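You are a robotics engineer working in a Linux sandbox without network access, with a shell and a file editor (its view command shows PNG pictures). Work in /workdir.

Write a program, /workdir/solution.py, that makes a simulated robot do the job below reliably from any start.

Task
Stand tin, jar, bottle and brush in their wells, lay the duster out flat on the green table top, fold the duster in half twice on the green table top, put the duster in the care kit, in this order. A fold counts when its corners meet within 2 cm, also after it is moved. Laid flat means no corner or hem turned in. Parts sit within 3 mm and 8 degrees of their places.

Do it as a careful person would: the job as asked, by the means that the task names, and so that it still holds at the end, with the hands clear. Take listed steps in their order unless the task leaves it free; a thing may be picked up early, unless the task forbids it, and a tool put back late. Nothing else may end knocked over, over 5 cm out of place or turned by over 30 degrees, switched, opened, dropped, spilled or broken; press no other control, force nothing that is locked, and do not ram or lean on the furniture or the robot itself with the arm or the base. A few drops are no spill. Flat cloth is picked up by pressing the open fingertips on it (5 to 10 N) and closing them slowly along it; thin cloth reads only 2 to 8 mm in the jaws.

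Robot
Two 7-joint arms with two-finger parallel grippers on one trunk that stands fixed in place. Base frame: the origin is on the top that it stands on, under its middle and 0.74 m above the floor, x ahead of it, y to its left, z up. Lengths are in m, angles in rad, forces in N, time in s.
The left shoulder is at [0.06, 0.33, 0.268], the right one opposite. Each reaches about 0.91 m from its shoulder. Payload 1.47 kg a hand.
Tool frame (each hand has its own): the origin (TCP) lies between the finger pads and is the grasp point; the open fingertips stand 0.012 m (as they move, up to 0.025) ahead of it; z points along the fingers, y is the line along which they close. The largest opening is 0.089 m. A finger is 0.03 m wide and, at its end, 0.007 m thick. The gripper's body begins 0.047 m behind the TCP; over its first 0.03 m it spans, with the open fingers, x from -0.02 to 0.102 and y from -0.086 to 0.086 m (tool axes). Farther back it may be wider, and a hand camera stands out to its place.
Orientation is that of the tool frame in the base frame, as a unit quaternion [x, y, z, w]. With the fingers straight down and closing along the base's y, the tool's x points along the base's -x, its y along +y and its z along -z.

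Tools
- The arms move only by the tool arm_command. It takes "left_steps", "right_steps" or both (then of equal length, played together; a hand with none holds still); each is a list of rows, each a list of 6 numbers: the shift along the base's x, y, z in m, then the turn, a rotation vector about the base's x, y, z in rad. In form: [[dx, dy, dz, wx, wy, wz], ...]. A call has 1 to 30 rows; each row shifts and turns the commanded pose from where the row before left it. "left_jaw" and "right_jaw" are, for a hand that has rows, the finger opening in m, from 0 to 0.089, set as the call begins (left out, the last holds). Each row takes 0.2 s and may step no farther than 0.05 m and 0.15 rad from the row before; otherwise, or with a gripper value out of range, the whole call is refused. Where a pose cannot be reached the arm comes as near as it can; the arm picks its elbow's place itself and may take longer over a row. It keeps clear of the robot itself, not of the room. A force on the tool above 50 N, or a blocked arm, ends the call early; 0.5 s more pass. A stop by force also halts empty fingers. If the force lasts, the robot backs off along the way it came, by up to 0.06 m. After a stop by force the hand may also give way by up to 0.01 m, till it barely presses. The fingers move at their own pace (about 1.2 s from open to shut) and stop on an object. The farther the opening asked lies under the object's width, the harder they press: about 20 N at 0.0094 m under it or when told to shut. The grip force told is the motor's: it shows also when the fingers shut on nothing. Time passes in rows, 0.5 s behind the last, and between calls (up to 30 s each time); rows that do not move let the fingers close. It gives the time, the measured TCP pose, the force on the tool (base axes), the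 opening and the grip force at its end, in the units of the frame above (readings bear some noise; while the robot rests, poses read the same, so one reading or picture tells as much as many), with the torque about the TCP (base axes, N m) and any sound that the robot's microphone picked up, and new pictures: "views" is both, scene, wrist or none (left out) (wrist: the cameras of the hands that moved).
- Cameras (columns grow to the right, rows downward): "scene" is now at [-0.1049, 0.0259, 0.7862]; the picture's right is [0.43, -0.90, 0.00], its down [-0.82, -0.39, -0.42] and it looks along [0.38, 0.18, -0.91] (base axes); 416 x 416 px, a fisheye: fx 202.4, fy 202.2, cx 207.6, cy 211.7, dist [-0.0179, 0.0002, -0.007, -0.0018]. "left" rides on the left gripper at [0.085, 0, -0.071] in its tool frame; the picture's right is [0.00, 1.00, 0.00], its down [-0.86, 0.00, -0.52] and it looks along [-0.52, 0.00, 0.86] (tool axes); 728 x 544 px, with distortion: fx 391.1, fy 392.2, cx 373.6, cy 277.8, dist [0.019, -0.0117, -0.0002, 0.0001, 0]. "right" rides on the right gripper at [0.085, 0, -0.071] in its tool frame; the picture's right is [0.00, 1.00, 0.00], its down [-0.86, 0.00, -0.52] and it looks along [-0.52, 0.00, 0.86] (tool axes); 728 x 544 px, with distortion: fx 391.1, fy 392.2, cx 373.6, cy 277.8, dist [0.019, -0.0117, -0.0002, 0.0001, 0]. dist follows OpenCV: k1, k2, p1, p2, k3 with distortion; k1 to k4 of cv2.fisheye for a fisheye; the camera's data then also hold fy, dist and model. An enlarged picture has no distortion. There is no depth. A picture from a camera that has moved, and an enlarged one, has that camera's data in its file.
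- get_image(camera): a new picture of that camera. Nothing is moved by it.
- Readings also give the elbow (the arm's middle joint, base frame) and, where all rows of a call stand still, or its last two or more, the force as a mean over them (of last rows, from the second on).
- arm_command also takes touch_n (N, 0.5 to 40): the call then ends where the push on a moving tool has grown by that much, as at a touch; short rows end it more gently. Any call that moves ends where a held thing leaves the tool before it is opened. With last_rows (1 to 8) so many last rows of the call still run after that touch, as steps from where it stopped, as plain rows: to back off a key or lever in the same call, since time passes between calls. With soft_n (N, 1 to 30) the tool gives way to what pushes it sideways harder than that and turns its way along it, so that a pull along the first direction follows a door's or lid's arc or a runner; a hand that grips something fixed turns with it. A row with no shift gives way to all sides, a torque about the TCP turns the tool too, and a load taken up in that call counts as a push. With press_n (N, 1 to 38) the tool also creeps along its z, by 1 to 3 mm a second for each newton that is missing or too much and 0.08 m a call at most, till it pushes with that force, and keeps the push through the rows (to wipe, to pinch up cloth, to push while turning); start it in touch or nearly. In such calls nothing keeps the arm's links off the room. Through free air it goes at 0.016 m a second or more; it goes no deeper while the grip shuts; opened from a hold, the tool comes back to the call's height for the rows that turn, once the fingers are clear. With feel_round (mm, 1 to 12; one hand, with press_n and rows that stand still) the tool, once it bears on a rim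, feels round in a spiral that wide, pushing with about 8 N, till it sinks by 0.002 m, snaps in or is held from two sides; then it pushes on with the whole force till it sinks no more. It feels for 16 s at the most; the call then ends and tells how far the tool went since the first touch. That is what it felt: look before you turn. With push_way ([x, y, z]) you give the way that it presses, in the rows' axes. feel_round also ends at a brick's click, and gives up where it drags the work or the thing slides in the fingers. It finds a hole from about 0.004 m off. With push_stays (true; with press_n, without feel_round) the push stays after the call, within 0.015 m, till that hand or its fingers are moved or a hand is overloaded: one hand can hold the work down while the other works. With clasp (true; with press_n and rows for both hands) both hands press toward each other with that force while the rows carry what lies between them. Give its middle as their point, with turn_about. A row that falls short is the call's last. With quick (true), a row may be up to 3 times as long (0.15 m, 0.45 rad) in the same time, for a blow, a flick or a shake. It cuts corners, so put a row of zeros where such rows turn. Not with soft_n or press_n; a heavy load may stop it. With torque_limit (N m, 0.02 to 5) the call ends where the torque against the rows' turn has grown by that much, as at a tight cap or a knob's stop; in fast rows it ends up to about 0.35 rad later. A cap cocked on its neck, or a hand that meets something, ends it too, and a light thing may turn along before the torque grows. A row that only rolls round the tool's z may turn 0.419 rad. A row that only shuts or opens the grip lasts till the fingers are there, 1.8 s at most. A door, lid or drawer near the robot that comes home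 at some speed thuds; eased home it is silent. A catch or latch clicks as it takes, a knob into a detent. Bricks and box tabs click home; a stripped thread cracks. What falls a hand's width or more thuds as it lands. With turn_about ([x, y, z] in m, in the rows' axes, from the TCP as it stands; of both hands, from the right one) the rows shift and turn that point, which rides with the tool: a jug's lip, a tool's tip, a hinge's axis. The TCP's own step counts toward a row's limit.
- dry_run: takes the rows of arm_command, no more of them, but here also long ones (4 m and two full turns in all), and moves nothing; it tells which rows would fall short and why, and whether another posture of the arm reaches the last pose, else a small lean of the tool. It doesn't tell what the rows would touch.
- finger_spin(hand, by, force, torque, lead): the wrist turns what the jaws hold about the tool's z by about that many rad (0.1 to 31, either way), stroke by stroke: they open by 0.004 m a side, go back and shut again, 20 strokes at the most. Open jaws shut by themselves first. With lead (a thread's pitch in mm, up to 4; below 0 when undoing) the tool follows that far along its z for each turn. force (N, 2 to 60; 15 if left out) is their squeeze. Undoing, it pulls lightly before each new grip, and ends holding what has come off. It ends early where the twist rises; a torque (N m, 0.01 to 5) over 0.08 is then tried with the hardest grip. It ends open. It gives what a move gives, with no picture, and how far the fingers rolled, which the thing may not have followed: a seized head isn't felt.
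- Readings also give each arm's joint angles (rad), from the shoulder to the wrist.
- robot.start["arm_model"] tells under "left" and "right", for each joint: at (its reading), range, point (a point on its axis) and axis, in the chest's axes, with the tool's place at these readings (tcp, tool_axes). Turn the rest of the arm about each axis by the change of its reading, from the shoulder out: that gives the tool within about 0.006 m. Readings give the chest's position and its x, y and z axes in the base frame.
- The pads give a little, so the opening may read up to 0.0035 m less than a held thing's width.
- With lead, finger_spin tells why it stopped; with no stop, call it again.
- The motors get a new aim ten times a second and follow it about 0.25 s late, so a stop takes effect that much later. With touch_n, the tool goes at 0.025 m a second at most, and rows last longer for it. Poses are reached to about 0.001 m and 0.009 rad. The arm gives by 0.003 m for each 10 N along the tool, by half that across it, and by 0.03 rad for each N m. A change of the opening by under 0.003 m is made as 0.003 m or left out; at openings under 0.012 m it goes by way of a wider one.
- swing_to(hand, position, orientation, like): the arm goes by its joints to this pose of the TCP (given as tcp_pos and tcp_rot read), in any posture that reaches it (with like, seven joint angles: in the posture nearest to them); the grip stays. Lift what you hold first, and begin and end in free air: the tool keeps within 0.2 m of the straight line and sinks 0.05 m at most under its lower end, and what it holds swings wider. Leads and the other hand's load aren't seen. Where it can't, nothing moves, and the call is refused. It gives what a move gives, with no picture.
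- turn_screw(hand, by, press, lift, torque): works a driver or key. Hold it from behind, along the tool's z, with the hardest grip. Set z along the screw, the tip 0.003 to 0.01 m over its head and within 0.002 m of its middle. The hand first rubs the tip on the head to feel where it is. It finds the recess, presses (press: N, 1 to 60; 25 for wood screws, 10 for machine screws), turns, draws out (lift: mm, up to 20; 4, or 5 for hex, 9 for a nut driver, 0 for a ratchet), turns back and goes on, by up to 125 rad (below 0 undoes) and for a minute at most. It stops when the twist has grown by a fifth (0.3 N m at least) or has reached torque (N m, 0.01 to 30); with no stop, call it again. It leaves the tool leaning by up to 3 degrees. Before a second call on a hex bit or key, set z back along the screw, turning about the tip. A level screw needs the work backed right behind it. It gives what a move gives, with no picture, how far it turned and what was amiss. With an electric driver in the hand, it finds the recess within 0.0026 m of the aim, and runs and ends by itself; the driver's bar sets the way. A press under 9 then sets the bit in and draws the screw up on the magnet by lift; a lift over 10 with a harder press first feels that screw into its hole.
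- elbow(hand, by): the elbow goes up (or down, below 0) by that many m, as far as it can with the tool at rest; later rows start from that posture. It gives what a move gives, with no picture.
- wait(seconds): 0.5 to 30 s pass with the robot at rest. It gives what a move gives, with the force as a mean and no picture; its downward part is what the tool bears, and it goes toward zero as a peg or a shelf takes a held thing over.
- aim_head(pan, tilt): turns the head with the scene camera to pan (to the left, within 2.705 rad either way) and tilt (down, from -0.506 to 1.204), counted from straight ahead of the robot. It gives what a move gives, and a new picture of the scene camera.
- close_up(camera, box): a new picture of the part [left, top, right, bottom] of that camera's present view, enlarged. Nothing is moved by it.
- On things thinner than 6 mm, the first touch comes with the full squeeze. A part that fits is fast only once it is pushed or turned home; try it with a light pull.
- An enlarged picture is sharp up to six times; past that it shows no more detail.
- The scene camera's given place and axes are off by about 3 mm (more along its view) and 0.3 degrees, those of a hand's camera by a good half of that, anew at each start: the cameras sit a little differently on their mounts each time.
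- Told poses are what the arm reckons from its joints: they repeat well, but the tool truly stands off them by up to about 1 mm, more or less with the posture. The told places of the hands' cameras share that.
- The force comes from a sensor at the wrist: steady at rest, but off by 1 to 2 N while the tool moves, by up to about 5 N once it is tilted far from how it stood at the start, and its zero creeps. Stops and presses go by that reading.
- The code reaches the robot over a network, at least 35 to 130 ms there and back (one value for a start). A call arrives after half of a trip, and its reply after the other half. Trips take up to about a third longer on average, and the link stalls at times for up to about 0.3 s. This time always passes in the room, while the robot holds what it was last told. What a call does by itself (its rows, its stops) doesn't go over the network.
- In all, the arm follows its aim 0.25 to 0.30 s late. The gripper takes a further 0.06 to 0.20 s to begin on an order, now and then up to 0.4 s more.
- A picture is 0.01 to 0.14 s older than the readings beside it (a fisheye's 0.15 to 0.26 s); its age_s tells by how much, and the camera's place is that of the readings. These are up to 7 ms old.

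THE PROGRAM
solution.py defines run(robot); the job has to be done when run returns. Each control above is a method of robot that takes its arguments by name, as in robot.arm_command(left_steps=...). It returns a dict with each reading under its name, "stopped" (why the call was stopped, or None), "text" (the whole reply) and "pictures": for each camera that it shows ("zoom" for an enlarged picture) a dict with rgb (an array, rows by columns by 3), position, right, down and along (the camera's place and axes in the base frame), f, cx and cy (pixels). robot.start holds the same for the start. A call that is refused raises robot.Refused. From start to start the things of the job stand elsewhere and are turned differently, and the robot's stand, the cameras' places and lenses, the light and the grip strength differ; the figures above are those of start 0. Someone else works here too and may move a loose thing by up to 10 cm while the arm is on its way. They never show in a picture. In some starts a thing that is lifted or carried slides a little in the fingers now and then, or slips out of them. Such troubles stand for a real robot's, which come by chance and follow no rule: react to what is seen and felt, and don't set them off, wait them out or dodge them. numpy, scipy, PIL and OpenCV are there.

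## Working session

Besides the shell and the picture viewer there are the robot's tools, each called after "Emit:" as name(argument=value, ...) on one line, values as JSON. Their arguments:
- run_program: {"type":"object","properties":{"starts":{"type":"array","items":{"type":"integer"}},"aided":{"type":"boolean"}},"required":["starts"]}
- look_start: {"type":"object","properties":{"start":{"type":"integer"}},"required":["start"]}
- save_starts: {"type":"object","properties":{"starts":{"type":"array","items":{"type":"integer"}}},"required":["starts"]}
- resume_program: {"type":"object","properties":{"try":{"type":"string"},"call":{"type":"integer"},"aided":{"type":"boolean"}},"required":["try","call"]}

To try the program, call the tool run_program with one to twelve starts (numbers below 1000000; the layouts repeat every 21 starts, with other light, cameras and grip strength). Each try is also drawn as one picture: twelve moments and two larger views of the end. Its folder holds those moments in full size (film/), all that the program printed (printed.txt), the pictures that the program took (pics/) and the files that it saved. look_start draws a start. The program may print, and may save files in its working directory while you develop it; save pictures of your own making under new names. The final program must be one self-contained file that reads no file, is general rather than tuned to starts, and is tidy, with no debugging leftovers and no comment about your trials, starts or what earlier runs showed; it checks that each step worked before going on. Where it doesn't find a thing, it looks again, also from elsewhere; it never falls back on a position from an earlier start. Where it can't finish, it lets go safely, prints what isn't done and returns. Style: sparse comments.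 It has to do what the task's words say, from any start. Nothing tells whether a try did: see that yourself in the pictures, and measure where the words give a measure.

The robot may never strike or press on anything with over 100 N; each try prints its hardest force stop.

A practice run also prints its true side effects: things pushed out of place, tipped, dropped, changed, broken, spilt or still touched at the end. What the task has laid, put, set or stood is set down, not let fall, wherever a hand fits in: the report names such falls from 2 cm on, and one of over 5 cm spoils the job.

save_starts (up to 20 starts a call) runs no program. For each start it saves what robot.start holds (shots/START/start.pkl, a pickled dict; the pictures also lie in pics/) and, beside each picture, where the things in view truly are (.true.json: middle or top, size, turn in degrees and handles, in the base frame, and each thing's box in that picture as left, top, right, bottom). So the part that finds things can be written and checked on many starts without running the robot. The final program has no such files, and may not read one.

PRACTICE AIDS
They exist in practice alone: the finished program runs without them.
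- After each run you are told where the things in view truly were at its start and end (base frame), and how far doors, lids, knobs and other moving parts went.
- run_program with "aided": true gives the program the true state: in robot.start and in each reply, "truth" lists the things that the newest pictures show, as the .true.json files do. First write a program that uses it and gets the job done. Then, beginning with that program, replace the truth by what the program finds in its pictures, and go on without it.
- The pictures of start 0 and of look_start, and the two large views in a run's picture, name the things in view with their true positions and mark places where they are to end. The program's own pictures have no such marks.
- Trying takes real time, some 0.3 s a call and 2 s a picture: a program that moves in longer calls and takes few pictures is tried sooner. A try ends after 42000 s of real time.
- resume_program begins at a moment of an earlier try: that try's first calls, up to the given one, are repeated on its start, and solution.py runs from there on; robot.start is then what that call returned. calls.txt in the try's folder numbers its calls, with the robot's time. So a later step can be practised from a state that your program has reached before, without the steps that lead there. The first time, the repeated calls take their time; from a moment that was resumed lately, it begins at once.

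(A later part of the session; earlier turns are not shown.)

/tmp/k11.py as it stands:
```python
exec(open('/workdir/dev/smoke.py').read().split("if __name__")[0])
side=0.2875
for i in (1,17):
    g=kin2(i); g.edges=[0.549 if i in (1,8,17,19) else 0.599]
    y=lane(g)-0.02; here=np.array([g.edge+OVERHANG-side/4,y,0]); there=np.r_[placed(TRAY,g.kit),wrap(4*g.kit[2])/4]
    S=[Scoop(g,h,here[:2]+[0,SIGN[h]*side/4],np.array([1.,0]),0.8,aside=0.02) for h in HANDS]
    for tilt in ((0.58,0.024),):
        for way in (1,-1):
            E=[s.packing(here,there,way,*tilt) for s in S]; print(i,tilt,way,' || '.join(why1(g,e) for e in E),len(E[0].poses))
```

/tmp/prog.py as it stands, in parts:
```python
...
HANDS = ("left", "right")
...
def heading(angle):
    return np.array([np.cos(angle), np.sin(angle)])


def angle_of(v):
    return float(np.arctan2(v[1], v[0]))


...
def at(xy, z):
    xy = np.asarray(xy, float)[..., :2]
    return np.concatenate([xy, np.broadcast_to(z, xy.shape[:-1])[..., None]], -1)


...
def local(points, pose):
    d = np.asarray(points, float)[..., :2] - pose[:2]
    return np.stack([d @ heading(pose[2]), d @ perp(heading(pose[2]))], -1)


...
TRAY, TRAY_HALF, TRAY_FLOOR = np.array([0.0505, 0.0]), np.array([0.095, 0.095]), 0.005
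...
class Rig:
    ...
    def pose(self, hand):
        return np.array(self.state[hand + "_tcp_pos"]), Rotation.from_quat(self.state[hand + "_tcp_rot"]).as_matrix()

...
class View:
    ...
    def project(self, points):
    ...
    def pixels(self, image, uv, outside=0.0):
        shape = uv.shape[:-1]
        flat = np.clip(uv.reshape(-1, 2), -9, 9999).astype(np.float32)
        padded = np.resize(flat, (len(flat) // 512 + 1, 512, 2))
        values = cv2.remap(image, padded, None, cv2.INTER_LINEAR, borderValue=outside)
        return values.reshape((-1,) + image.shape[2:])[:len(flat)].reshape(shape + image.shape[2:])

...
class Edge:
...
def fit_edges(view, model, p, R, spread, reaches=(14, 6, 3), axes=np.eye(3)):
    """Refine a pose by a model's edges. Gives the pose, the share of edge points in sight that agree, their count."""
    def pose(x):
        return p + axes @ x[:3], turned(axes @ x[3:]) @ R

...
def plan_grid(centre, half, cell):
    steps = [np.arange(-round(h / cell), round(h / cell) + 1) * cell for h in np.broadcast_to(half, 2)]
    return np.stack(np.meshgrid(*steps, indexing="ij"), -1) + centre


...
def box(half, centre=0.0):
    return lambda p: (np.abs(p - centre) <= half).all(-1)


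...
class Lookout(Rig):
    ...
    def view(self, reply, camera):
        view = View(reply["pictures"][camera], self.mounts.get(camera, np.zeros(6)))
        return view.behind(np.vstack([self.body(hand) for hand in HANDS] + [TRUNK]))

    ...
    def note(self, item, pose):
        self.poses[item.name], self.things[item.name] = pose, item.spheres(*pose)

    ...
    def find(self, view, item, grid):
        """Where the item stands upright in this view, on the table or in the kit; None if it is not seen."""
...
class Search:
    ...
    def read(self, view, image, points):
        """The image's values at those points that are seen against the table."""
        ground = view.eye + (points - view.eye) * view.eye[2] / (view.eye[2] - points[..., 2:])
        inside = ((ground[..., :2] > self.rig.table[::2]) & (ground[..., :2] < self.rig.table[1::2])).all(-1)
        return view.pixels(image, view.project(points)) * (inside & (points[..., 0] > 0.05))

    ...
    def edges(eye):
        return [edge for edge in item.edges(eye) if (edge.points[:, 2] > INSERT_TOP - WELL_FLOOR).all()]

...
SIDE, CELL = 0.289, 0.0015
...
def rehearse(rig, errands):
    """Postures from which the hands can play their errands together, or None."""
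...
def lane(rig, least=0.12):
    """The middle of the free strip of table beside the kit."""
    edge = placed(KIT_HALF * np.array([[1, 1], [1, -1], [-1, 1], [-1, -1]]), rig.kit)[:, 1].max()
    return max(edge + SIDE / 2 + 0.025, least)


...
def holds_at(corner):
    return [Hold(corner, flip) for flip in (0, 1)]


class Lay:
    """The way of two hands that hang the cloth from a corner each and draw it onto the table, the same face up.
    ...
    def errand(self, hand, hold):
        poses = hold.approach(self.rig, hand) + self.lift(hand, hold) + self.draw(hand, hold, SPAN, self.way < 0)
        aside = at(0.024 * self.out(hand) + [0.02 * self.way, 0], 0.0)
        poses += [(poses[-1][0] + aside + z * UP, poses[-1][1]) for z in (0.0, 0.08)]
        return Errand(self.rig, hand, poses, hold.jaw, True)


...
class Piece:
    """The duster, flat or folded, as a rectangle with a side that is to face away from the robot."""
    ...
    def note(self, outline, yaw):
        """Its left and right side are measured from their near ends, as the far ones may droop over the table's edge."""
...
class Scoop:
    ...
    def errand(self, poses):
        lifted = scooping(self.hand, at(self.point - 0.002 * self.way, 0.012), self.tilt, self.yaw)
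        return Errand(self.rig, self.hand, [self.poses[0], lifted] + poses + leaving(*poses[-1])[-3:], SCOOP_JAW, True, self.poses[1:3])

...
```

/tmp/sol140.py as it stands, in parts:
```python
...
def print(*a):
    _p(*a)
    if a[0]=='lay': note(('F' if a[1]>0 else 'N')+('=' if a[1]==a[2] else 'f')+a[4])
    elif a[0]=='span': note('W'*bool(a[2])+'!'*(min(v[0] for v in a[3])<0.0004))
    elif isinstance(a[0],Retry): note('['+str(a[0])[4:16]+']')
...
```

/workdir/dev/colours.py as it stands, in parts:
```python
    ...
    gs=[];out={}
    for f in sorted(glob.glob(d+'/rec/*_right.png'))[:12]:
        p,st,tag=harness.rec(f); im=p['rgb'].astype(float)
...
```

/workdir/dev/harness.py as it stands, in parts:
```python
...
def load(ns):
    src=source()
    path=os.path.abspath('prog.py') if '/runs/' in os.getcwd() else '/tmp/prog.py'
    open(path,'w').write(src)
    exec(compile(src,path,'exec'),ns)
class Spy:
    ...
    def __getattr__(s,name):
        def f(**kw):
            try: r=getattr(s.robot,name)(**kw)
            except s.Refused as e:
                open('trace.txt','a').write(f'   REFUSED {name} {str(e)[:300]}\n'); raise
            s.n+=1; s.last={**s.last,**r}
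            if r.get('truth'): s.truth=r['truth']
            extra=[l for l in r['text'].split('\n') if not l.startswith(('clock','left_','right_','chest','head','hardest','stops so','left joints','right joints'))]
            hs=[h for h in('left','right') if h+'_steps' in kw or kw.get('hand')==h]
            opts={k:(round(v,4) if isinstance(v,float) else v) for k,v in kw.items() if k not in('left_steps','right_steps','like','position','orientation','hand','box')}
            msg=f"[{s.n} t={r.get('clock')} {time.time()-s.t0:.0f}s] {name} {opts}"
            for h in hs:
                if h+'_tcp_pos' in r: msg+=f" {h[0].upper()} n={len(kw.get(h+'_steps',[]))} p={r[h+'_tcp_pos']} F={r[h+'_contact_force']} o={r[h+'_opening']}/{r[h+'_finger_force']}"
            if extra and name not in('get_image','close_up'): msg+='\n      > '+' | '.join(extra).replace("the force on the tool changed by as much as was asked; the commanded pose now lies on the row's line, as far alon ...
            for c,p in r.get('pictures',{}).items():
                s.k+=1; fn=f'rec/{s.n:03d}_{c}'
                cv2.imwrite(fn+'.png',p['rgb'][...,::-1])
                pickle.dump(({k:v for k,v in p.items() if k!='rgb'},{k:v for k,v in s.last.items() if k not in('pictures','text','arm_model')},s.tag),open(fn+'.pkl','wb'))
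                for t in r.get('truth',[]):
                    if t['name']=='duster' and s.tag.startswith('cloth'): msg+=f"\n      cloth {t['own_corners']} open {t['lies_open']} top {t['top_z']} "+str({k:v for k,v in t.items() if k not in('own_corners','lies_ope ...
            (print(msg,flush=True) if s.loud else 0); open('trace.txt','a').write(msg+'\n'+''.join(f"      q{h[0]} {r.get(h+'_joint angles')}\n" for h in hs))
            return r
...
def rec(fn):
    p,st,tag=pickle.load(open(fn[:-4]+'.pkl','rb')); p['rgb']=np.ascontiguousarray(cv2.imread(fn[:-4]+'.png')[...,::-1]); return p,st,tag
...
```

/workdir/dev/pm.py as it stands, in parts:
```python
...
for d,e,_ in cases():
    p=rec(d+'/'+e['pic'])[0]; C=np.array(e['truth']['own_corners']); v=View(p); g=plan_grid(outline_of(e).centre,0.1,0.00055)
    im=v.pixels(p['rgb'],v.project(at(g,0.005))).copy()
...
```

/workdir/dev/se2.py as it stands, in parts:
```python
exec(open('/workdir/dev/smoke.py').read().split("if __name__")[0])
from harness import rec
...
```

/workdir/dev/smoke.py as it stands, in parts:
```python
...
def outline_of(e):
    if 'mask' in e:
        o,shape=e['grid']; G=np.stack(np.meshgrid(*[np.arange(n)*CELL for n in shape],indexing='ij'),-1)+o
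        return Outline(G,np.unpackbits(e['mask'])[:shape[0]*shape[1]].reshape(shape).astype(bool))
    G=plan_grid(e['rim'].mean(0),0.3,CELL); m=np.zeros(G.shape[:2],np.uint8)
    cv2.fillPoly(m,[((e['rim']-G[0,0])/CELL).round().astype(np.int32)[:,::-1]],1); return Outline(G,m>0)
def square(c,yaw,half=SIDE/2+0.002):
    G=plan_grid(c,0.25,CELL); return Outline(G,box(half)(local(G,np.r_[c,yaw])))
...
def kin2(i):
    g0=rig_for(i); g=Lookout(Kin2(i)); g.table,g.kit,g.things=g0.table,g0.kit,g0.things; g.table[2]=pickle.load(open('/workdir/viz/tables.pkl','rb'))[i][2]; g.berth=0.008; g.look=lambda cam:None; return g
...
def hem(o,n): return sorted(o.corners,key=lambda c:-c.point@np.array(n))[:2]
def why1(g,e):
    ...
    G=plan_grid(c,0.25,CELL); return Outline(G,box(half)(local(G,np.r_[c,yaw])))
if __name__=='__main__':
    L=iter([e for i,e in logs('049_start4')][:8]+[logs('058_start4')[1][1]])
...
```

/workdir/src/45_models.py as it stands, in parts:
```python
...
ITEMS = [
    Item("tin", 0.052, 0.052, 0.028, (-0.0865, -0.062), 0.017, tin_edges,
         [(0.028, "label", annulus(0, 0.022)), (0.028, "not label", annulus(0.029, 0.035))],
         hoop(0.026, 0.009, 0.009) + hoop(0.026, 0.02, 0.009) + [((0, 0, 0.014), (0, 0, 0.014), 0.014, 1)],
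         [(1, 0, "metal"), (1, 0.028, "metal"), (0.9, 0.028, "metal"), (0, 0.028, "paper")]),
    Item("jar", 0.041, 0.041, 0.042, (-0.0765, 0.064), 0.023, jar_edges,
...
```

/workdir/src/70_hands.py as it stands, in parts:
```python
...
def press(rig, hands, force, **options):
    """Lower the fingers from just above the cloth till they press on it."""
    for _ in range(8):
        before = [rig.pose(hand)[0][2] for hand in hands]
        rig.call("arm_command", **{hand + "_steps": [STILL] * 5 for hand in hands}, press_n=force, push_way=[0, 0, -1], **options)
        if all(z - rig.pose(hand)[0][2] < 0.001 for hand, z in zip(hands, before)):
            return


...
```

View /workdir/viz/m.png

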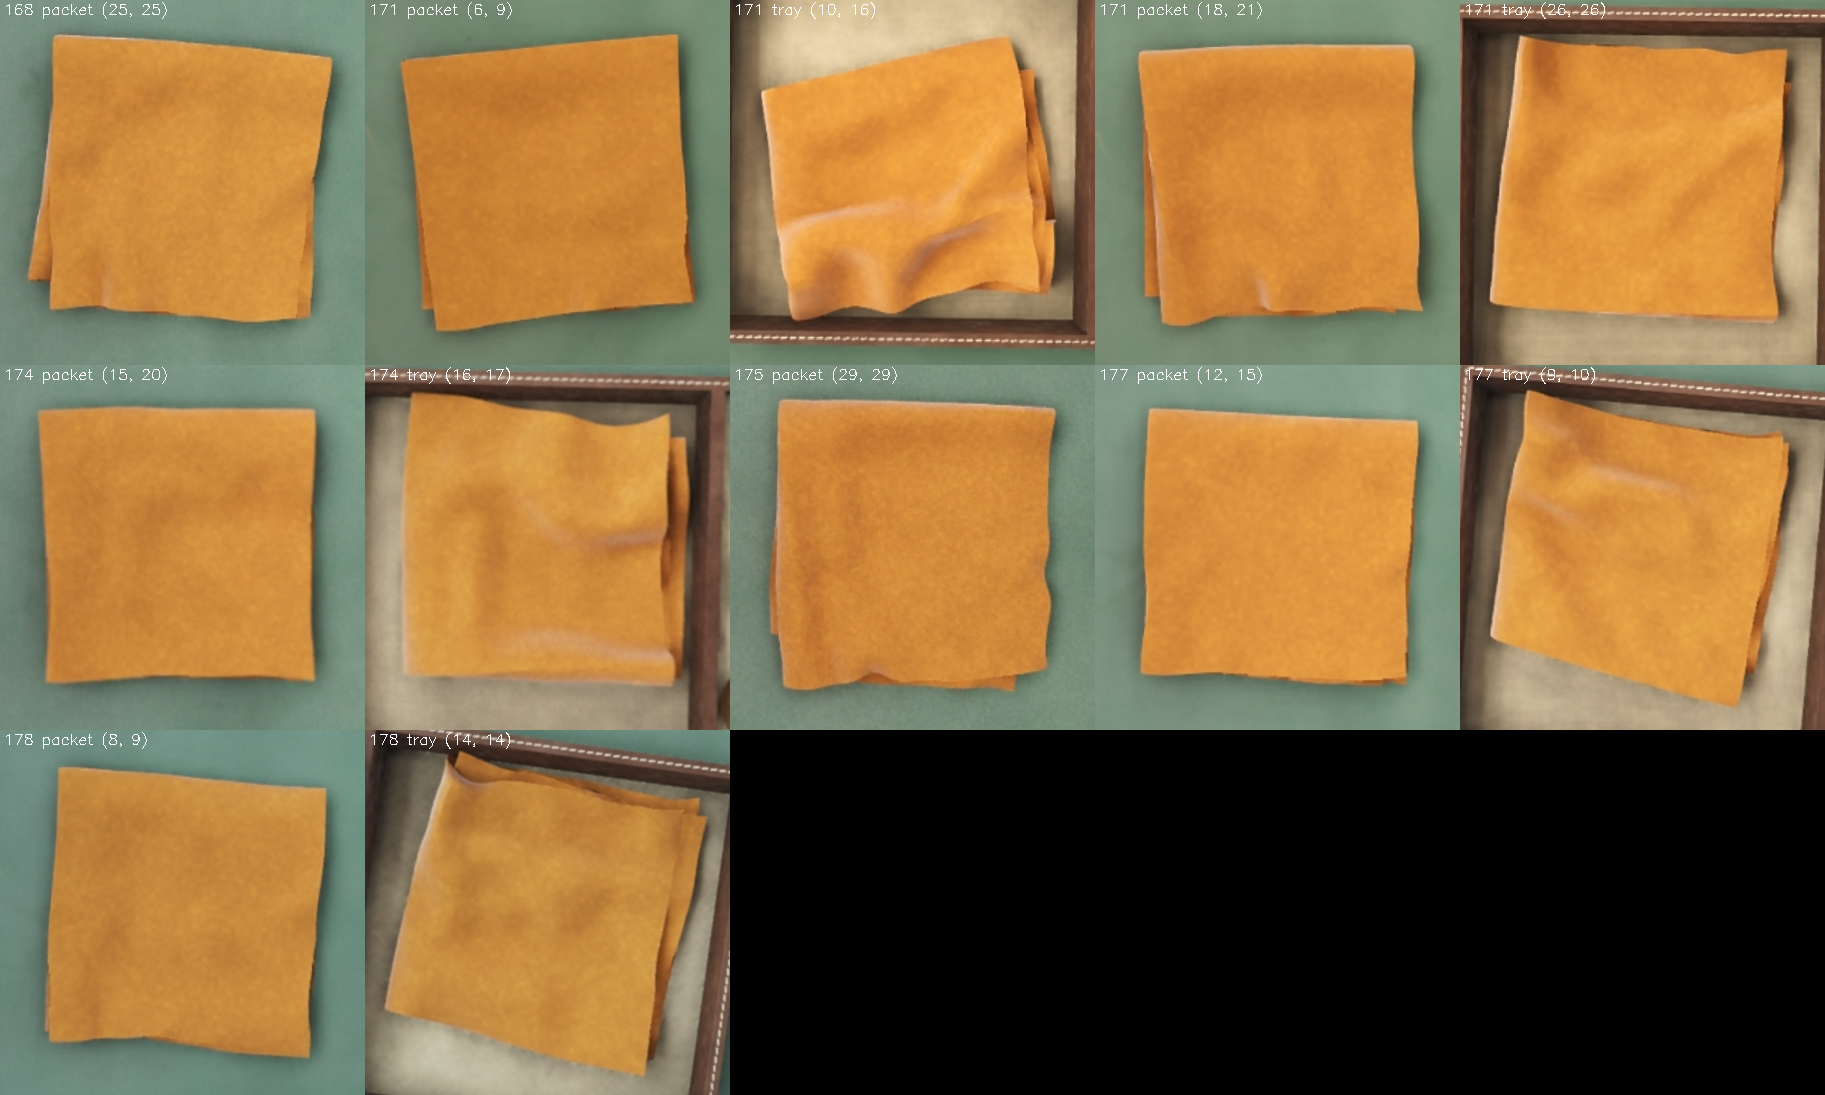

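```bash
cd /workdir && cat > dev/f2.py <<'E'
exec(open('/workdir/dev/smoke.py').read().split("if __name__")[0])
mm=lambda v:str((np.array(v)*1000).round().astype(int).tolist()).replace(' ','')
for f in sorted(glob.glob('/workdir/runs/1[3-9]*/log.pkl')):
    L=pickle.load(open(f,'rb'))
    for k,e in enumerate(L):
        if not e.get('truth') or 'mask' not in e or not k: continue
        C=np.array(e['truth']['own_corners']); D=cdist(C,C)
        if D.max()>0.045 or not 0.22<e['area']/SIDE**2<0.32 or L[k-1]['area']/SIDE**2<0.42: continue
        B=np.array(L[k-1]['truth']['own_corners']); j=max(i for i in range(k) if L[i]['area']/SIDE**2>0.85); A=np.array(L[j]['truth']['own_corners'])
        top1=A[:,0]>A[:,0].mean(); far=B[:,0]>B[:,0].mean(); I=[np.flatnonzero((top1==t)&(far==r))[0] for t,r in((0,0),(1,0),(1,1),(0,1))]
        P=Piece(None,outline_of(L[j+1]),-np.pi/2); P.note(outline_of(L[k-1]),0.0); near=P.middles-P.ways*P.lengths/2; o=outline_of(e); Q=Piece(None,o,0.0)
        s=f"{f.split('/')[3][:3]} {f[-11:-8]} len{mm(P.lengths[:,0])} ways{mm([angle_of(w) for w in P.ways])} nearmove{mm((C-B)[I[0],:2])} bottom-est{mm(B[I[0],:2]-near[1])} land-est{mm(C[I[2:],:2]-near[1])} layers{mm(C[I[1:]]-C[I[0]])} leftland{mm((Q.middles-Q.ways*Q.lengths/2)[0]-near[0])}"
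        T=[x for x in L[k:k+6] if x.get('truth') and box(TRAY_HALF,TRAY)(local(np.array(x['truth']['own_corners']).mean(0),x['kit']))]
        if T: C=np.array(T[0]['truth']['own_corners']); s+=' tray'+mm(C[I[1:]]-C[I[0]])
        print(s)
E
python dev/f2.py
```

```text
130 149 len[297,290] ways[37,41] nearmove[-3,1] bottom-est[8,2] land-est[[-4,-1],[-5,-3]] layers[[-7,1,0],[-9,-4,2],[-10,-6,9]] leftland[-7,3]
135 167 len[294,295] ways[16,27] nearmove[4,0] bottom-est[7,0] land-est[[3,-1],[-1,-6]] layers[[-7,1,0],[-8,-1,9],[-12,-6,10]] leftland[-14,-1]
137 167 len[295,293] ways[13,22] nearmove[0,0] bottom-est[6,1] land-est[[2,3],[2,-2]] layers[[-6,0,0],[-4,2,2],[-4,-3,3]] leftland[-5,1] tray[[3,-2,1],[5,3,-2],[13,14,-3]]
138 149 len[297,291] ways[25,28] nearmove[-5,5] bottom-est[7,2] land-est[[-7,16],[-3,1]] layers[[-4,-1,0],[-9,9,2],[-5,-6,9]] leftland[0,4] tray[[-1,-3,0],[-7,-9,4],[8,-1,7]]
140 168 len[292,286] ways[57,63] nearmove[-8,4] bottom-est[4,-3] land-est[[-10,-3],[-8,6]] layers[[-6,21,0],[-6,-4,0],[-4,5,7]] leftland[-4,7]
140 171 len[297,287] ways[-25,-18] nearmove[12,0] bottom-est[5,-2] land-est[[0,5],[3,-8]] layers[[-6,-2,1],[-17,7,7],[-14,-6,15]] leftland[-4,0] tray[[-4,-5,2],[-15,-21,4],[2,-18,9]]
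140 171 len[297,292] ways[0,-2] nearmove[10,-1] bottom-est[-2,1] land-est[[5,-5],[5,-4]] layers[[1,-2,0],[-3,-5,6],[-3,-4,7]] leftland[-7,-3] tray[[-3,-1,-4],[-6,-8,-11],[-7,-5,-13]]
140 174 len[291,289] ways[-14,-5] nearmove[2,-2] bottom-est[5,-2] land-est[[11,10],[3,-1]] layers[[-8,7,6],[4,14,7],[-4,3,19]] leftland[-7,-3] tray[[-10,-6,13],[-14,0,7],[2,1,12]]
140 175 len[296,284] ways[-5,-23] nearmove[15,4] bottom-est[-6,0] land-est[[-15,11],[-2,-8]] layers[[4,-1,0],[-24,7,0],[-11,-12,0]] leftland[-4,6]
140 177 len[296,293] ways[39,29] nearmove[-4,5] bottom-est[0,-2] land-est[[1,6],[2,5]] layers[[0,12,1],[5,3,7],[6,2,10]] leftland[6,5] tray[[-9,-2,4],[-7,-2,7],[-4,1,8]]
140 178 len[292,292] ways[24,30] nearmove[-9,8] bottom-est[2,2] land-est[[-7,9],[-3,12]] layers[[5,5,5],[0,-1,7],[4,2,8]] leftland[4,8] tray[[-8,3,1],[-11,-3,2],[-7,10,4]]
```

```bash
cd /workdir && for a in "168 956 970" "176 543 557"; do set -- $a; grep -v '^      q' runs/140_start$1/trace.txt | grep -v '^      cloth' | sed -n "/^\[$2 /,/^\[$3 /p" | sed -E 's/push_way.: \[0, 0, -1\]//; s/arm_command/ac/' | cut -c1-220; done; cat dev/k11.py; sed -n 1,60p dev/smoke.py | cut -c1-200; cat dev/sub.py
```

```text
[956 t=1746.0 3816s] ac {'right_jaw': 0.0} R n=1 p=[0.6198, -0.0449, 0.0216] F=[1.8, 0.1, 2.3] o=0.0008/22.9
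[957 t=1751.5 3829s] ac {'touch_n': 10} L n=7 p=[0.6149, 0.1911, 0.0002] F=[-1.2, 0.3, -0.7] o=0.0889/0.1
[958 t=1752.9 3833s] ac {} L n=4 p=[0.6156, 0.1919, 0.0359] F=[-1.0, -0.1, -0.5] o=0.0889/0.1
[959 t=1754.1 3837s] ac {'left_jaw': 0.045} L n=3 p=[0.6185, 0.2137, 0.0312] F=[-0.9, -0.1, -0.7] o=0.0452/0.1
[960 t=1755.9 3843s] ac {'left_jaw': 0.006} L n=3 p=[0.62, 0.2277, 0.0214] F=[-1.1, 0.1, -0.9] o=0.0059/0.1
[961 t=1757.1 3847s] ac {'left_jaw': 0.0} L n=1 p=[0.62, 0.2277, 0.0214] F=[-1.1, 0.2, -0.6] o=0.0016/26.9
[962 t=1758.1 3851s] ac {} L n=2 p=[0.6183, 0.2298, 0.0294] F=[-1.0, 0.1, -0.9] o=0.0016/27.8 R n=2 p=[0.6178, -0.0452, 0.0287] F=[2.0, 0.3, 2.5] o=0.0008/22.9
[963 t=1764.2 3877s] ac {} L n=30 p=[0.4602, 0.2265, 0.1405] F=[-1.0, 0.0, -0.6] o=0.0016/27.7 R n=30 p=[0.4495, -0.0258, 0.1456] F=[2.3, 0.4, 3.2] o=0.0/15.6
      > stopped in row 26 (right hand): the held thing left the tool; the commanded pose is now the measured one
[964 t=1768.2 3907s] ac {} L n=16 p=[0.3518, 0.2377, 0.0306] F=[-0.9, 0.1, -0.8] o=0.0016/27.2 R n=16 p=[0.3304, -0.0245, 0.0288] F=[2.0, 0.4, 2.4] o=0.0/15.3
[965 t=1770.6 3918s] ac {'left_jaw': 0.022, 'right_jaw': 0.022} L n=8 p=[0.364, 0.2617, 0.1167] F=[-0.8, -0.1, -0.7] o=0.0215/0.2 R n=8 p=[0.3359, -0.052, 0.1157] F=[1.8, 0.3, 2.1] o=0.0218/0.1
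[966 t=1771.9 3919s] ac {} R n=2 p=[0.3361, -0.0515, 0.1154] F=[2.2, -0.1, 2.7] o=0.0218/0.0
[967 t=1778.6 3925s] ac {} R n=29 p=[0.4114, -0.4025, 0.2509] F=[0.8, 0.5, -0.1] o=0.0218/0.2
[968 t=1780.0 3926s] ac {} R n=4 p=[0.3285, -0.3851, 0.331] F=[0.7, 1.0, 0.2] o=0.0218/0.1
[969 t=1782.3 3928s] ac {'left_jaw': 0.089} L n=8 p=[0.3608, 0.2033, 0.1958] F=[-0.8, -0.1, -0.5] o=0.0889/0.1
[970 t=1783.3 3928s] elbow {'by': 0.0315} L n=0 p=[0.361, 0.2037, 0.1959] F=[-0.7, 0.0, -0.5] o=0.0889/0.0
[543 t=975.9 2212s] ac {'right_jaw': 0.006} R n=3 p=[0.5711, 0.0432, 0.0219] F=[0.0, -0.3, -0.1] o=0.0051/0.1
[544 t=977.1 2215s] ac {'right_jaw': 0.0} R n=1 p=[0.571, 0.0432, 0.0219] F=[-0.1, -0.1, 0.3] o=0.0016/28.2
[545 t=982.6 2229s] ac {'touch_n': 10} L n=7 p=[0.5655, 0.2747, -0.0022] F=[0.9, 0.9, -0.1] o=0.0889/0.0
[546 t=984.0 2232s] ac {} L n=4 p=[0.5666, 0.2754, 0.0341] F=[0.7, 0.9, -0.2] o=0.0889/0.1
[547 t=985.3 2236s] ac {'left_jaw': 0.045} L n=3 p=[0.569, 0.298, 0.0309] F=[0.8, 0.6, -0.2] o=0.0452/0.0
[548 t=986.5 2239s] ac {'left_jaw': 0.006} L n=3 p=[0.5703, 0.3132, 0.0227] F=[0.8, 0.8, 0.1] o=0.0066/0.1
[549 t=987.7 2243s] ac {'left_jaw': 0.0} L n=1 p=[0.5704, 0.3132, 0.0226] F=[1.1, 1.0, -0.1] o=0.0016/27.6
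[550 t=988.9 2246s] ac {} L n=3 p=[0.5693, 0.3153, 0.0303] F=[1.0, 0.7, -0.2] o=0.0016/27.6 R n=3 p=[0.5691, 0.0427, 0.0285] F=[0.1, -0.2, -0.4] o=0.0016/27.8
[551 t=993.5 2261s] ac {} L n=30 p=[0.4863, 0.3084, 0.1291] F=[1.2, 0.7, -0.3] o=0.0016/27.8 R n=30 p=[0.4857, 0.0516, 0.1231] F=[-0.1, -0.4, -0.2] o=0.0/21.4
      > stopped in row 20 (right hand): the held thing left the tool; the commanded pose is now the measured one
[552 t=998.9 2279s] ac {} L n=23 p=[0.2863, 0.3202, 0.0321] F=[1.7, 0.4, 1.2] o=0.0016/27.6 R n=23 p=[0.2842, 0.0551, 0.0324] F=[-0.3, -0.2, 0.1] o=0.0/21.4
[553 t=1001.1 2283s] ac {'left_jaw': 0.022, 'right_jaw': 0.022} L n=8 p=[0.3026, 0.3423, 0.1174] F=[0.9, 1.0, 0.1] o=0.0215/0.0 R n=8 p=[0.2897, 0.029, 0.1176] F=[-0.1, -0.3, -0.2] o=0.0218/0.0
[554 t=1006.5 2287s] ac {} R n=24 p=[0.3312, -0.3854, 0.3313] F=[-0.2, -0.1, -0.3] o=0.0218/0.0
[555 t=1008.2 2288s] ac {'left_jaw': 0.089} L n=5 p=[0.3024, 0.2954, 0.1864] F=[0.9, 1.0, 0.1] o=0.0889/0.0
[556 t=1009.2 2289s] elbow {'by': 0.0285} L n=0 p=[0.3025, 0.2955, 0.1861] F=[1.0, 0.7, 0.1] o=0.0889/0.0
[557 t=1010.0 2290s] ac {} L n=1 p=[0.3026, 0.2795, 0.2011] F=[0.8, 0.7, 0.0] o=0.0889/0.0
exec(open('/workdir/dev/smoke.py').read().split("if __name__")[0])
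for i in map(int,sys.argv[1:]):
  g=kin2(i); print(i,'edge',round(g.edge,3),'lane',round(lane(g),3))
  for end in (0.265,0.2):
    row=''
    for dx,dy in ((0.165,0.01),(0.1,0.01),(0.165,0.04)):
      for yaw in (-1.57,-1.2,-0.8,-0.4,0,0.4,0.8,1.2,1.57):
        o=square([g.edge-dx,lane(g)+dy],yaw,0.135); pair=tuple(hem(o,-heading(yaw))); ok=False
        for corners in [dict(zip(HANDS,pair[::k])) for k in (1,-1)]:
            lay=Lay(g,corners,0.085)
            if lay.way>0: continue
            lay.end=g.table[1]-end; O=[[lay.errand(h,x) for x in holds_at(corners[h])] for h in HANDS]
            ok=any(rehearse(g,list(es)) for es in itertools.product(*O))
        row+='#' if ok else 'l' if not any(e.postures for e in O[0]) else 'r' if not any(e.postures for e in O[1]) else '.'
      row+='  '
    print('  ',end,row,flush=True)
import sys; sys.path.insert(0,'/workdir/dev')
import harness,pickle,glob,time,os,collections,numpy as np
src=open('/workdir/dev/fake.py').read().replace('from fit1 import *','')
harness.load(globals()); exec(src)
def outline_of(e):
    if 'mask' in e:
        o,shape=e['grid']; G=np.stack(np.meshgrid(*[np.arange(n)*CELL for n in shape],indexing='ij'),-1)+o
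        return Outline(G,np.unpackbits(e['mask'])[:shape[0]*shape[1]].reshape(shape).astype(bool))
    G=plan_grid(e['rim'].mean(0),0.3,CELL); m=np.zeros(G.shape[:2],np.uint8)
    cv2.fillPoly(m,[((e['rim']-G[0,0])/CELL).round().astype(np.int32)[:,::-1]],1); return Outline(G,m>0)
def square(c,yaw,half=SIDE/2+0.002):
    G=plan_grid(c,0.25,CELL); return Outline(G,box(half)(local(G,np.r_[c,yaw])))
class Kin2(Kin):
    def out(s):
        r=super().out()
        for h in HANDS: r.update({h+'_opening':max(s.o[h],0.0015),h+'_finger_force':20,h+'_contact_force':[0,0,0]})
        return r
def kin2(i):
    g0=rig_for(i); g=Lookout(Kin2(i)); g.table,g.kit,g.things=g0.table,g0.kit,g0.things; g.table[2]=pickle.load(open('/workdir/viz/tables.pkl','rb'))[i][2]; g.berth=0.008; g.look=lambda cam:None; retu
def logs(pat): return [(int(d.split('start')[-1])%21,e) for d in sorted(glob.glob('/workdir/runs/'+pat)) if glob.glob(d+'/log.pkl') for e in pickle.load(open(d+'/log.pkl','rb'))]
def terms(g,hand,q,opening,partner):
    arm=g.arms[hand]; upper,lower,tool=arm.spheres(q,opening); moving=np.vstack([upper[5:],lower,tool]); things=list(g.things.values())
    T=dict(wall=g.table[3]-0.005-(moving[:,1]+moving[:,3]).max(),trunk=gap(moving,TRUNK)-0.015,utrunk=gap(upper[5:],TRUNK)-0.032,partner=gap(moving,partner)-0.01,
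      arms=gap(lower,partner[:ARM_BEADS])-0.018,elbows=min(gap(upper[11:],partner),gap(moving,partner[11:15]))-0.044,tool_arm=gap(tool,partner[:ARM_BEADS])-0.03,arm_tool=gap(moving[:-len(tool)],partne
      slack=(arm.slack(q)-0.04)/10,far=g.table[1]+0.19-(tool[:,0]+tool[:,3]).max(),things=gap(tool,np.vstack(things))-0.004 if things else 1,lthings=gap(lower,np.vstack(things))-0.02 if things else 1,
      ground=(tool[:,2]-tool[:,3]*0.9-g.ground(tool)).min()+0.002,low=(lower[:,2]-lower[:,3]-g.ground(lower)).min()-0.006)
    k=min(T,key=T.get); return k,round(float(T[k]),3)
def why(g,stops,q=None,opening=0.01,start=None):
    q=dict(q or {h:g.joints(h) for h in HANDS}); paths=together(start or {h:g.aims[h] for h in stops[0]},*stops); worst=(1,)
    for n,poses in enumerate(zip(*paths.values())):
        for h,pose in zip(paths,poses):
            q[h]=g.arms[h].advance(q[h],*pose)
            if q[h] is None: return ('unreachable',h,n,pose[0].round(3),worst)
        for h in paths:
            k,v=terms(g,h,q[h],opening,g.body(other(h),q[other(h)],opening)); worst=min(worst,(v,k,h,n,tuple(paths[h][n][0].round(3).tolist()),q[h].round(1).tolist() if k=='slack' else ''))
    return worst
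def hem(o,n): return sorted(o.corners,key=lambda c:-c.point@np.array(n))[:2]
def why1(g,e):
    out=[]; arm=g.arms[e.hand]
    for q in g.postures(e.hand,*e.poses[0],e.jaw,NOBODY):
        sw=arm.swivel(q); res='ok'
        for k in range(1,len(e.poses)):
            for pose in line(e.poses[k-1],e.poses[k]):
                q=arm.advance(q,*pose)
                if q is None: res=f'unreach@{k}'; break
                n,v=terms(g,e.hand,q,e.jaw if k<3 else 0.01,NOBODY)
                if v<0: res=f'{n}@{k}'+(str(np.argmin(np.minimum(q-arm.limits[:,0],arm.limits[:,1]-q))) if n=='slack' else ''); break
                if e.hand=='left' and not(abs(q[1])>0.25 and q[3]<2.84+0.4*np.clip(abs(q[1])-0.3,0,0.3)): res=f'q@{k}{q[[0,1,3]].round(1)}'; break
            if res!='ok': break
        out.append(f'{sw:.1f}:{res}')
    return ' '.join(out[:3])
def rect(c,yaw,half):
    G=plan_grid(c,0.25,CELL); return Outline(G,box(half)(local(G,np.r_[c,yaw])))
if __name__=='__main__':
    L=iter([e for i,e in logs('049_start4')][:8]+[logs('058_start4')[1][1]])
    def overlook(rig,*a):
        o=outline_of(next(L)); print('look',round(o.area/SIDE**2,2),(o.shortfalls()*1000).round()); return o
    t=time.time()
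    try: flatten(kin2(4))
    except StopIteration: print('end')
def sub(f,a,b):
    f=f if f.startswith('/') else '/workdir/'+f
    s=open(f).read(); assert s.count(a)==1,(f,a,s.count(a)); open(f,'w').write(s.replace(a,b))
def between(f,a,b,new):
    f='/workdir/'+f; s=open(f).read(); i=s.index(a); k=s.index(b,i) if b else len(s); open(f,'w').write(s[:i]+new+s[k:])
```

```bash
cd /workdir && cat > dev/k12.py <<'E'
exec(open('/workdir/dev/smoke.py').read().split("if __name__")[0])
for i in map(int,sys.argv[1:]):
  g=kin2(i); print(i,'edge',round(g.edge,3),'lane',round(lane(g),3),'kit',g.kit,'table',g.table)
  for end in (0.265,0.2,0.17):
    row=''
    for dx,dy,yaw in ((0.3,0.01,0),(0.27,0.01,0),(0.235,0.01,0),(0.21,0.01,0),(0.235,-0.02,0),(0.3,0.01,-0.4),(0.27,0.01,-0.4),(0.225,0.01,-0.4),(0.225,0.06,-0.4),(0.225,0.03,-0.25)):
        o=square([g.edge-dx,lane(g)+dy]+0.135*heading(yaw),yaw,0.135); pair=tuple(hem(o,-heading(yaw))); ok=False
        for corners in [dict(zip(HANDS,pair[::k])) for k in (1,-1)]:
            lay=Lay(g,corners,0.085)
            if lay.way>0: continue
            lay.end=g.table[1]-end; O=[[lay.errand(h,x) for x in holds_at(corners[h])] for h in HANDS]
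            ok=any(rehearse(g,list(es)) for es in itertools.product(*O))
        row+='#' if ok else 'l' if not any(e.postures for e in O[0]) else 'r' if not any(e.postures for e in O[1]) else '.'
        if (dx,dy,yaw,end)==(0.235,0.01,0,0.17) and not ok: print([why1(g,e) for e in O[0]])
    print('  ',end,row,flush=True)
E
(python dev/k12.py 19 5 1 > /tmp/a.txt &  python dev/k12.py 8 17 7 > /tmp/b.txt; wait); cat /tmp/a.txt /tmp/b.txt
```

```text
19 edge 0.554 lane 0.217 kit [ 0.36   -0.107   1.5533] table [-0.14   0.55  -0.405  0.535]
   0.265 llllllllll
   0.2 lllllll.##
   0.17 ##########
5 edge 0.599 lane 0.18 kit [ 0.451  -0.152   1.6755] table [-0.095  0.595 -0.405  0.525]
   0.265 lllllll###
   0.2 ##########
   0.17 ##########
1 edge 0.549 lane 0.132 kit [ 0.402  -0.195   1.6232] table [-0.145  0.545 -0.405  0.53 ]
   0.265 l#l####lll
   0.2 ##########
   0.17 ##########
8 edge 0.549 lane 0.18 kit [ 0.401  -0.145   1.6057] table [-0.1409  0.545  -0.405   0.525 ]
   0.265 llllllllll
   0.2 l#########
   0.17 ##########
17 edge 0.564 lane 0.12 kit [ 0.416  -0.205   1.6057] table [-0.135  0.56  -0.405  0.53 ]
   0.265 ll#lll###l
   0.2 ##########
   0.17 ##########
7 edge 0.599 lane 0.121 kit [ 0.455  -0.215  -1.7279] table [-0.095  0.595 -0.46   0.48 ]
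   0.265 #l#l######
   0.2 ##########
   0.17 ##########
```

```bash
cd /workdir && grep -n -A32 'class Brush' src/45_models.py | cut -c1-190; grep -v '^      q' runs/140_start187/trace.txt | tail -32 | cut -c1-150; grep -h 'took brush' -A3 runs/140_*/trace.txt | grep '##' | head -20;  grep -h -B1 '## brush err' runs/140_*/trace.txt | grep share | awk '{printf "%s/%s ",$3,$4}'
```

```text
[267 t=403.3 436s] arm_command {} L n=2 p=[0.3603, 0.2402, 0.3299] F=[-0.2, 0.8, -0.2] o=0.0887/0.1
[268 t=406.1 438s] arm_command {} R n=10 p=[0.4493, -0.1991, 0.2999] F=[-0.2, -0.6, 0.5] o=0.0555/0.1
[269 t=None 439s] get_image {'camera': 'right'}
[270 t=410.6 442s] swing_to {} R n=0 p=[0.4002, -0.2502, 0.2996] F=[-0.4, 0.8, 0.2] o=0.0555/0.1
[271 t=411.4 442s] arm_command {} R n=1 p=[0.3999, -0.2501, 0.3007] F=[-0.1, 0.9, 0.1] o=0.0555/0.0
[272 t=None 443s] get_image {'camera': 'right'}
## err search [ 257. -338.    1.] [ 0.04 -0.    1.  ]
[273 t=420.2 455s] swing_to {} R n=0 p=[0.254, -0.3513, 0.1704] F=[0.1, -1.7, 1.3] o=0.0555/0.1
[274 t=421.2 456s] arm_command {'right_jaw': 0.056} R n=2 p=[0.2531, -0.3512, 0.1137] F=[-0.7, -1.5, 1.3] o=0.0555/0.0
[275 t=None 457s] get_image {'camera': 'right'}
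[276 t=422.6 458s] arm_command {} R n=2 p=[0.2542, -0.3521, 0.0735] F=[-0.7, -1.9, 1.0] o=0.0555/0.0
[277 t=424.6 459s] arm_command {'touch_n': 5} R n=7 p=[0.2541, -0.3522, 0.0386] F=[-0.6, -1.6, 1.5] o=0.0555/0.1
[278 t=None 460s] get_image {'camera': 'right'}
[279 t=426.3 461s] arm_command {} R n=4 p=[0.253, -0.3515, 0.1147] F=[-0.6, -1.5, 1.0] o=0.0555/0.1
## the brush is not between the fingers
[280 t=430.1 464s] arm_command {} R n=16 p=[0.3295, -0.2, 0.4206] F=[-0.3, 0.3, 0.2] o=0.0555/0.1
[281 t=None 464s] get_image {'camera': 'right'}
[282 t=435.6 469s] arm_command {'right_jaw': 0.056} R n=16 p=[0.2539, -0.3516, 0.1141] F=[-1.0, -1.7, 1.4] o=0.0555/0.1
[283 t=None 470s] get_image {'camera': 'right'}
[284 t=437.0 471s] arm_command {} R n=2 p=[0.2535, -0.352, 0.0745] F=[0.2, -1.9, 1.5] o=0.0555/0.0
[285 t=439.2 472s] arm_command {'touch_n': 5} R n=8 p=[0.2537, -0.352, 0.0385] F=[-0.6, -1.6, 1.3] o=0.0555/0.1
[286 t=None 473s] get_image {'camera': 'right'}
[287 t=440.8 474s] arm_command {} R n=4 p=[0.254, -0.3513, 0.1142] F=[-0.4, -1.9, 1.1] o=0.0555/0.1
## the brush is not between the fingers
## Stopped: the brush is not in its well. Not done: the brush in its well; checking the wells; the duster laid flat, folded twice and put in the kit; 
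[288 t=442.0 475s] arm_command {} R n=2 p=[0.2543, -0.3514, 0.1139] F=[-0.4, -1.5, 1.0] o=0.0555/0.0
[289 t=442.8 476s] arm_command {} R n=1 p=[0.266, -0.3395, 0.1255] F=[0.3, -1.3, 0.8] o=0.0555/0.2
[290 t=443.9 477s] arm_command {} R n=2 p=[0.2663, -0.3399, 0.1257] F=[-0.2, -1.8, 1.2] o=0.0555/0.0
[291 t=445.1 478s] arm_command {} R n=2 p=[0.2657, -0.3401, 0.1703] F=[0.0, -1.8, 1.0] o=0.0555/0.1
[292 t=447.4 479s] swing_to {} R n=0 p=[0.3303, -0.3849, 0.3302] F=[-0.3, 0.0, 0.3] o=0.0555/0.1
[293 t=448.3 480s] arm_command {} R n=1 p=[0.3301, -0.3849, 0.3297] F=[-0.3, 0.0, 0.6] o=0.0555/0.1
## END 480
## took brush right 1.98 0.0 0.056
## took brush right 4.89 -0.45 0.056
## took brush right 0.93 0.0 0.056
## took brush right 0.2 0.0 0.056
## took brush right 1.26 0.0 0.056
## took brush right 1.96 -0.15 0.056
## took brush right 5.88 -0.45 0.056
## took brush right 0.59 0.0 0.056
## took brush right 1.72 0.0 0.056
## took brush left 4.6 0.0 0.056
## took brush right 1.72 0.0 0.056
## took brush right 0.89 0.0 0.056
## took brush right 0.08 0.0 0.056
## took brush right 6.05 -0.15 0.046
0.98/48 0.98/47 0.96/47 0.98/46 0.98/45 1.0/47 1.0/47 1.0/48 0.95/42 0.9/38 0.95/42 0.96/43 0.98/44 0.98/44 1.0/43 1.0/44 1.0/42 0.96/44 0.93/43 0.93/42 0.96/44 0.98/45 0.98/45 0.98/47 0.98/45 1.0/47 1.0/47 0.98/46 1.0/47 0.94/45 1.0/52 1.0/48 0.91/40 0.91/42 0.91/41 0.95/40 0.95/42 0.95/41 0.98/43 
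```

```bash
cd /workdir && grep -n -i -B1 -A22 'def brush' src/45_models.py | cut -c1-190; grep -n 'brush' src/45_models.py | cut -c1-200; cat > /tmp/b1.py <<'E'
exec(open('/workdir/dev/smoke.py').read().split("if __name__")[0])
from harness import rec
it=ITEMS[3]; d='/workdir/runs/140_start187/rec/'
g=kin2(19); p,st,_=rec(d+'283_right.png'); g.state.update(st); v=Lookout.view(g,{'pictures':{'right':p}},'right'); g.poses={}; pose=g.find(v,it,plan_grid([0.257,-0.338],0.15,0.002)); print(pose[0],angle_of(pose[1][:,0]))
T=[]
for n in ('283','286'):
    p,st,_=rec(d+n+'_right.png'); g.state.update(st); v=Lookout.view(g,{'pictures':{'right':p}},'right'); im=p['rgb'].copy()
    f=fit_edges(v,it.edges,*pose,[0.004,0.004,0.004,0.005,0.005,0.05]); print(f[0],f[2:])
    for (q,S),col in ((pose,(255,0,0)),(f[:2],(0,0,255))):
        for e in it.edges((v.eye-q)@S):
            for u in v.project(e.points@S.T+q): cv2.circle(im,tuple(u.round().astype(int).tolist()),1,col,-1)
    T.append(im)
cv2.imwrite('/workdir/viz/m.png',np.hstack(T)[...,::-1])
E
python /tmp/b1.py
```

```text
63-
64:def brush_edges(eye):
65-    top, out = rounded_box((0.03755, 0.017), 0.0084, 0.0358)
66-    low = at(top, 0.0182)
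67-    return [Edge(top, -out, "tan", "any", ~facing(top, out, eye, -0.05), red=True),
68-            Edge(low, UP - out, "tan", "not wood", facing(low, out, eye, 0.05))]
69-
70-
71-def skin_of(outline, profile):
72-    """Facets (colour, middles, area vectors) of a thing whose sections are one outline, scaled; from the foot's middle up."""
73-    skin = []
74-    for start, (scale, z, colour) in zip([(0, 0)] + profile, profile):
75-        length = np.hypot((scale - start[0]) * outline[:, 1].max(), z - start[1])
76-        rows = np.linspace(start[:2], (scale, z), 2 + int(length / 0.007))
77-        mesh = at(rows[:, :1, None] * outline, rows[:, 1:])
78-        beside = np.roll(mesh, -1, 1)
79-        middles = (mesh[1:] + mesh[:-1] + beside[1:] + beside[:-1]) / 4
80-        areas = np.cross(beside[1:] - mesh[:-1], mesh[1:] - beside[:-1]) / 2
81-        skin.append((colour, middles.reshape(-1, 3), areas.reshape(-1, 3)))
82-    return skin
83-
84-
85-class Item:
86-    def __init__(self, name, width, length, height, well, tip, edges, patches, bars, profile):
64:def brush_edges(eye):
117:    Item("brush", 0.034, 0.075, 0.036, (-0.0985, 0.001), 0.021, brush_edges,Traceback (most recent call last):
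  File "/tmp/b1.py", line 4, in <module>
    g=kin2(19); p,st,_=rec(d+'283_right.png'); g.state.update(st); v=Lookout.view(g,{'pictures':{'right':p}},'right'); g.poses={}; pose=g.find(v,it,plan_grid([0.257,-0.338],0.15,0.002)); print(pose[0],angle_of(pose[1][:,0]))
                                                                                                                                                                                                 ~~~~^^^
TypeError: 'NoneType' object is not subscriptable
```

View /workdir/viz/m.png

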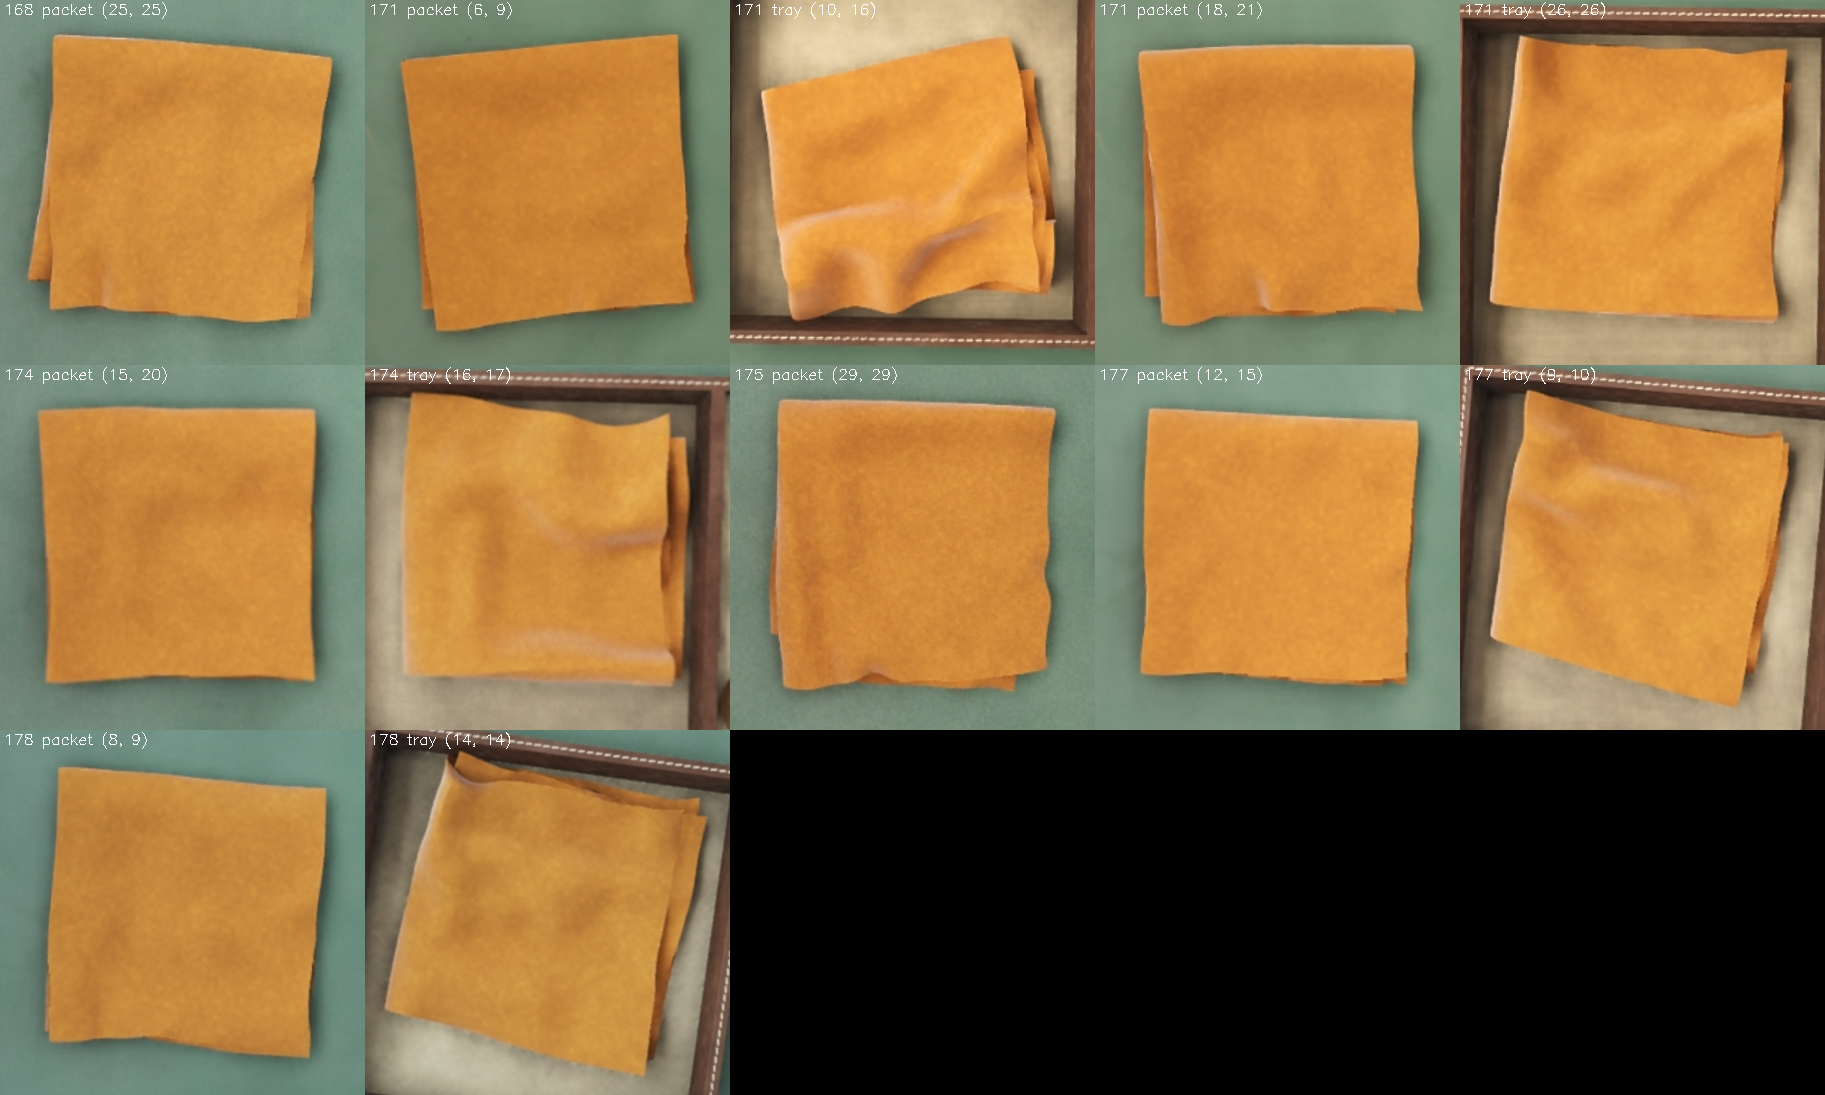

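```bash
cd /workdir && sed -i 's/g.poses={}; pose=g.find(v,it,plan_grid(\[0.257,-0.338\],0.15,0.002));/it=[i for i in ITEMS if i.name=="brush"][0]; pose=g.find(v,it,plan_grid([0.254,-0.351],0.15,0.002)) or upright([0.2537,-0.352],angle_of(g.pose("right")[1][:,0]));/' /tmp/b1.py && cat >> /tmp/b1.py <<'E'
print(v.gain); u=v.project(at(np.array([[0.01,0],[0.03,0],[-0.02,0]]),0.036)@pose[1].T+pose[0]); print([v.pixels(t,u) for t in v.tones], v.pixels(p['rgb'],u))
E
python /tmp/b1.py
```

```text
[ 0.2537 -0.352   0.    ] -1.835552858019692
[ 0.258  -0.3483  0.0016] (0.5643564356435643, 57)
[ 0.2539 -0.3525  0.0018] (0.15151515151515152, 15)
[1.0667 1.1111 1.0446]
[array([-0.0316,  0.1382, -0.028 ], dtype=float32), array([-0.0948, -0.3662, -0.0994], dtype=float32), array([235.5868,  98.0063, 243.1058], dtype=float32)] [[221 219 212]
 [111  92  68]
 [230 227 219]]
```

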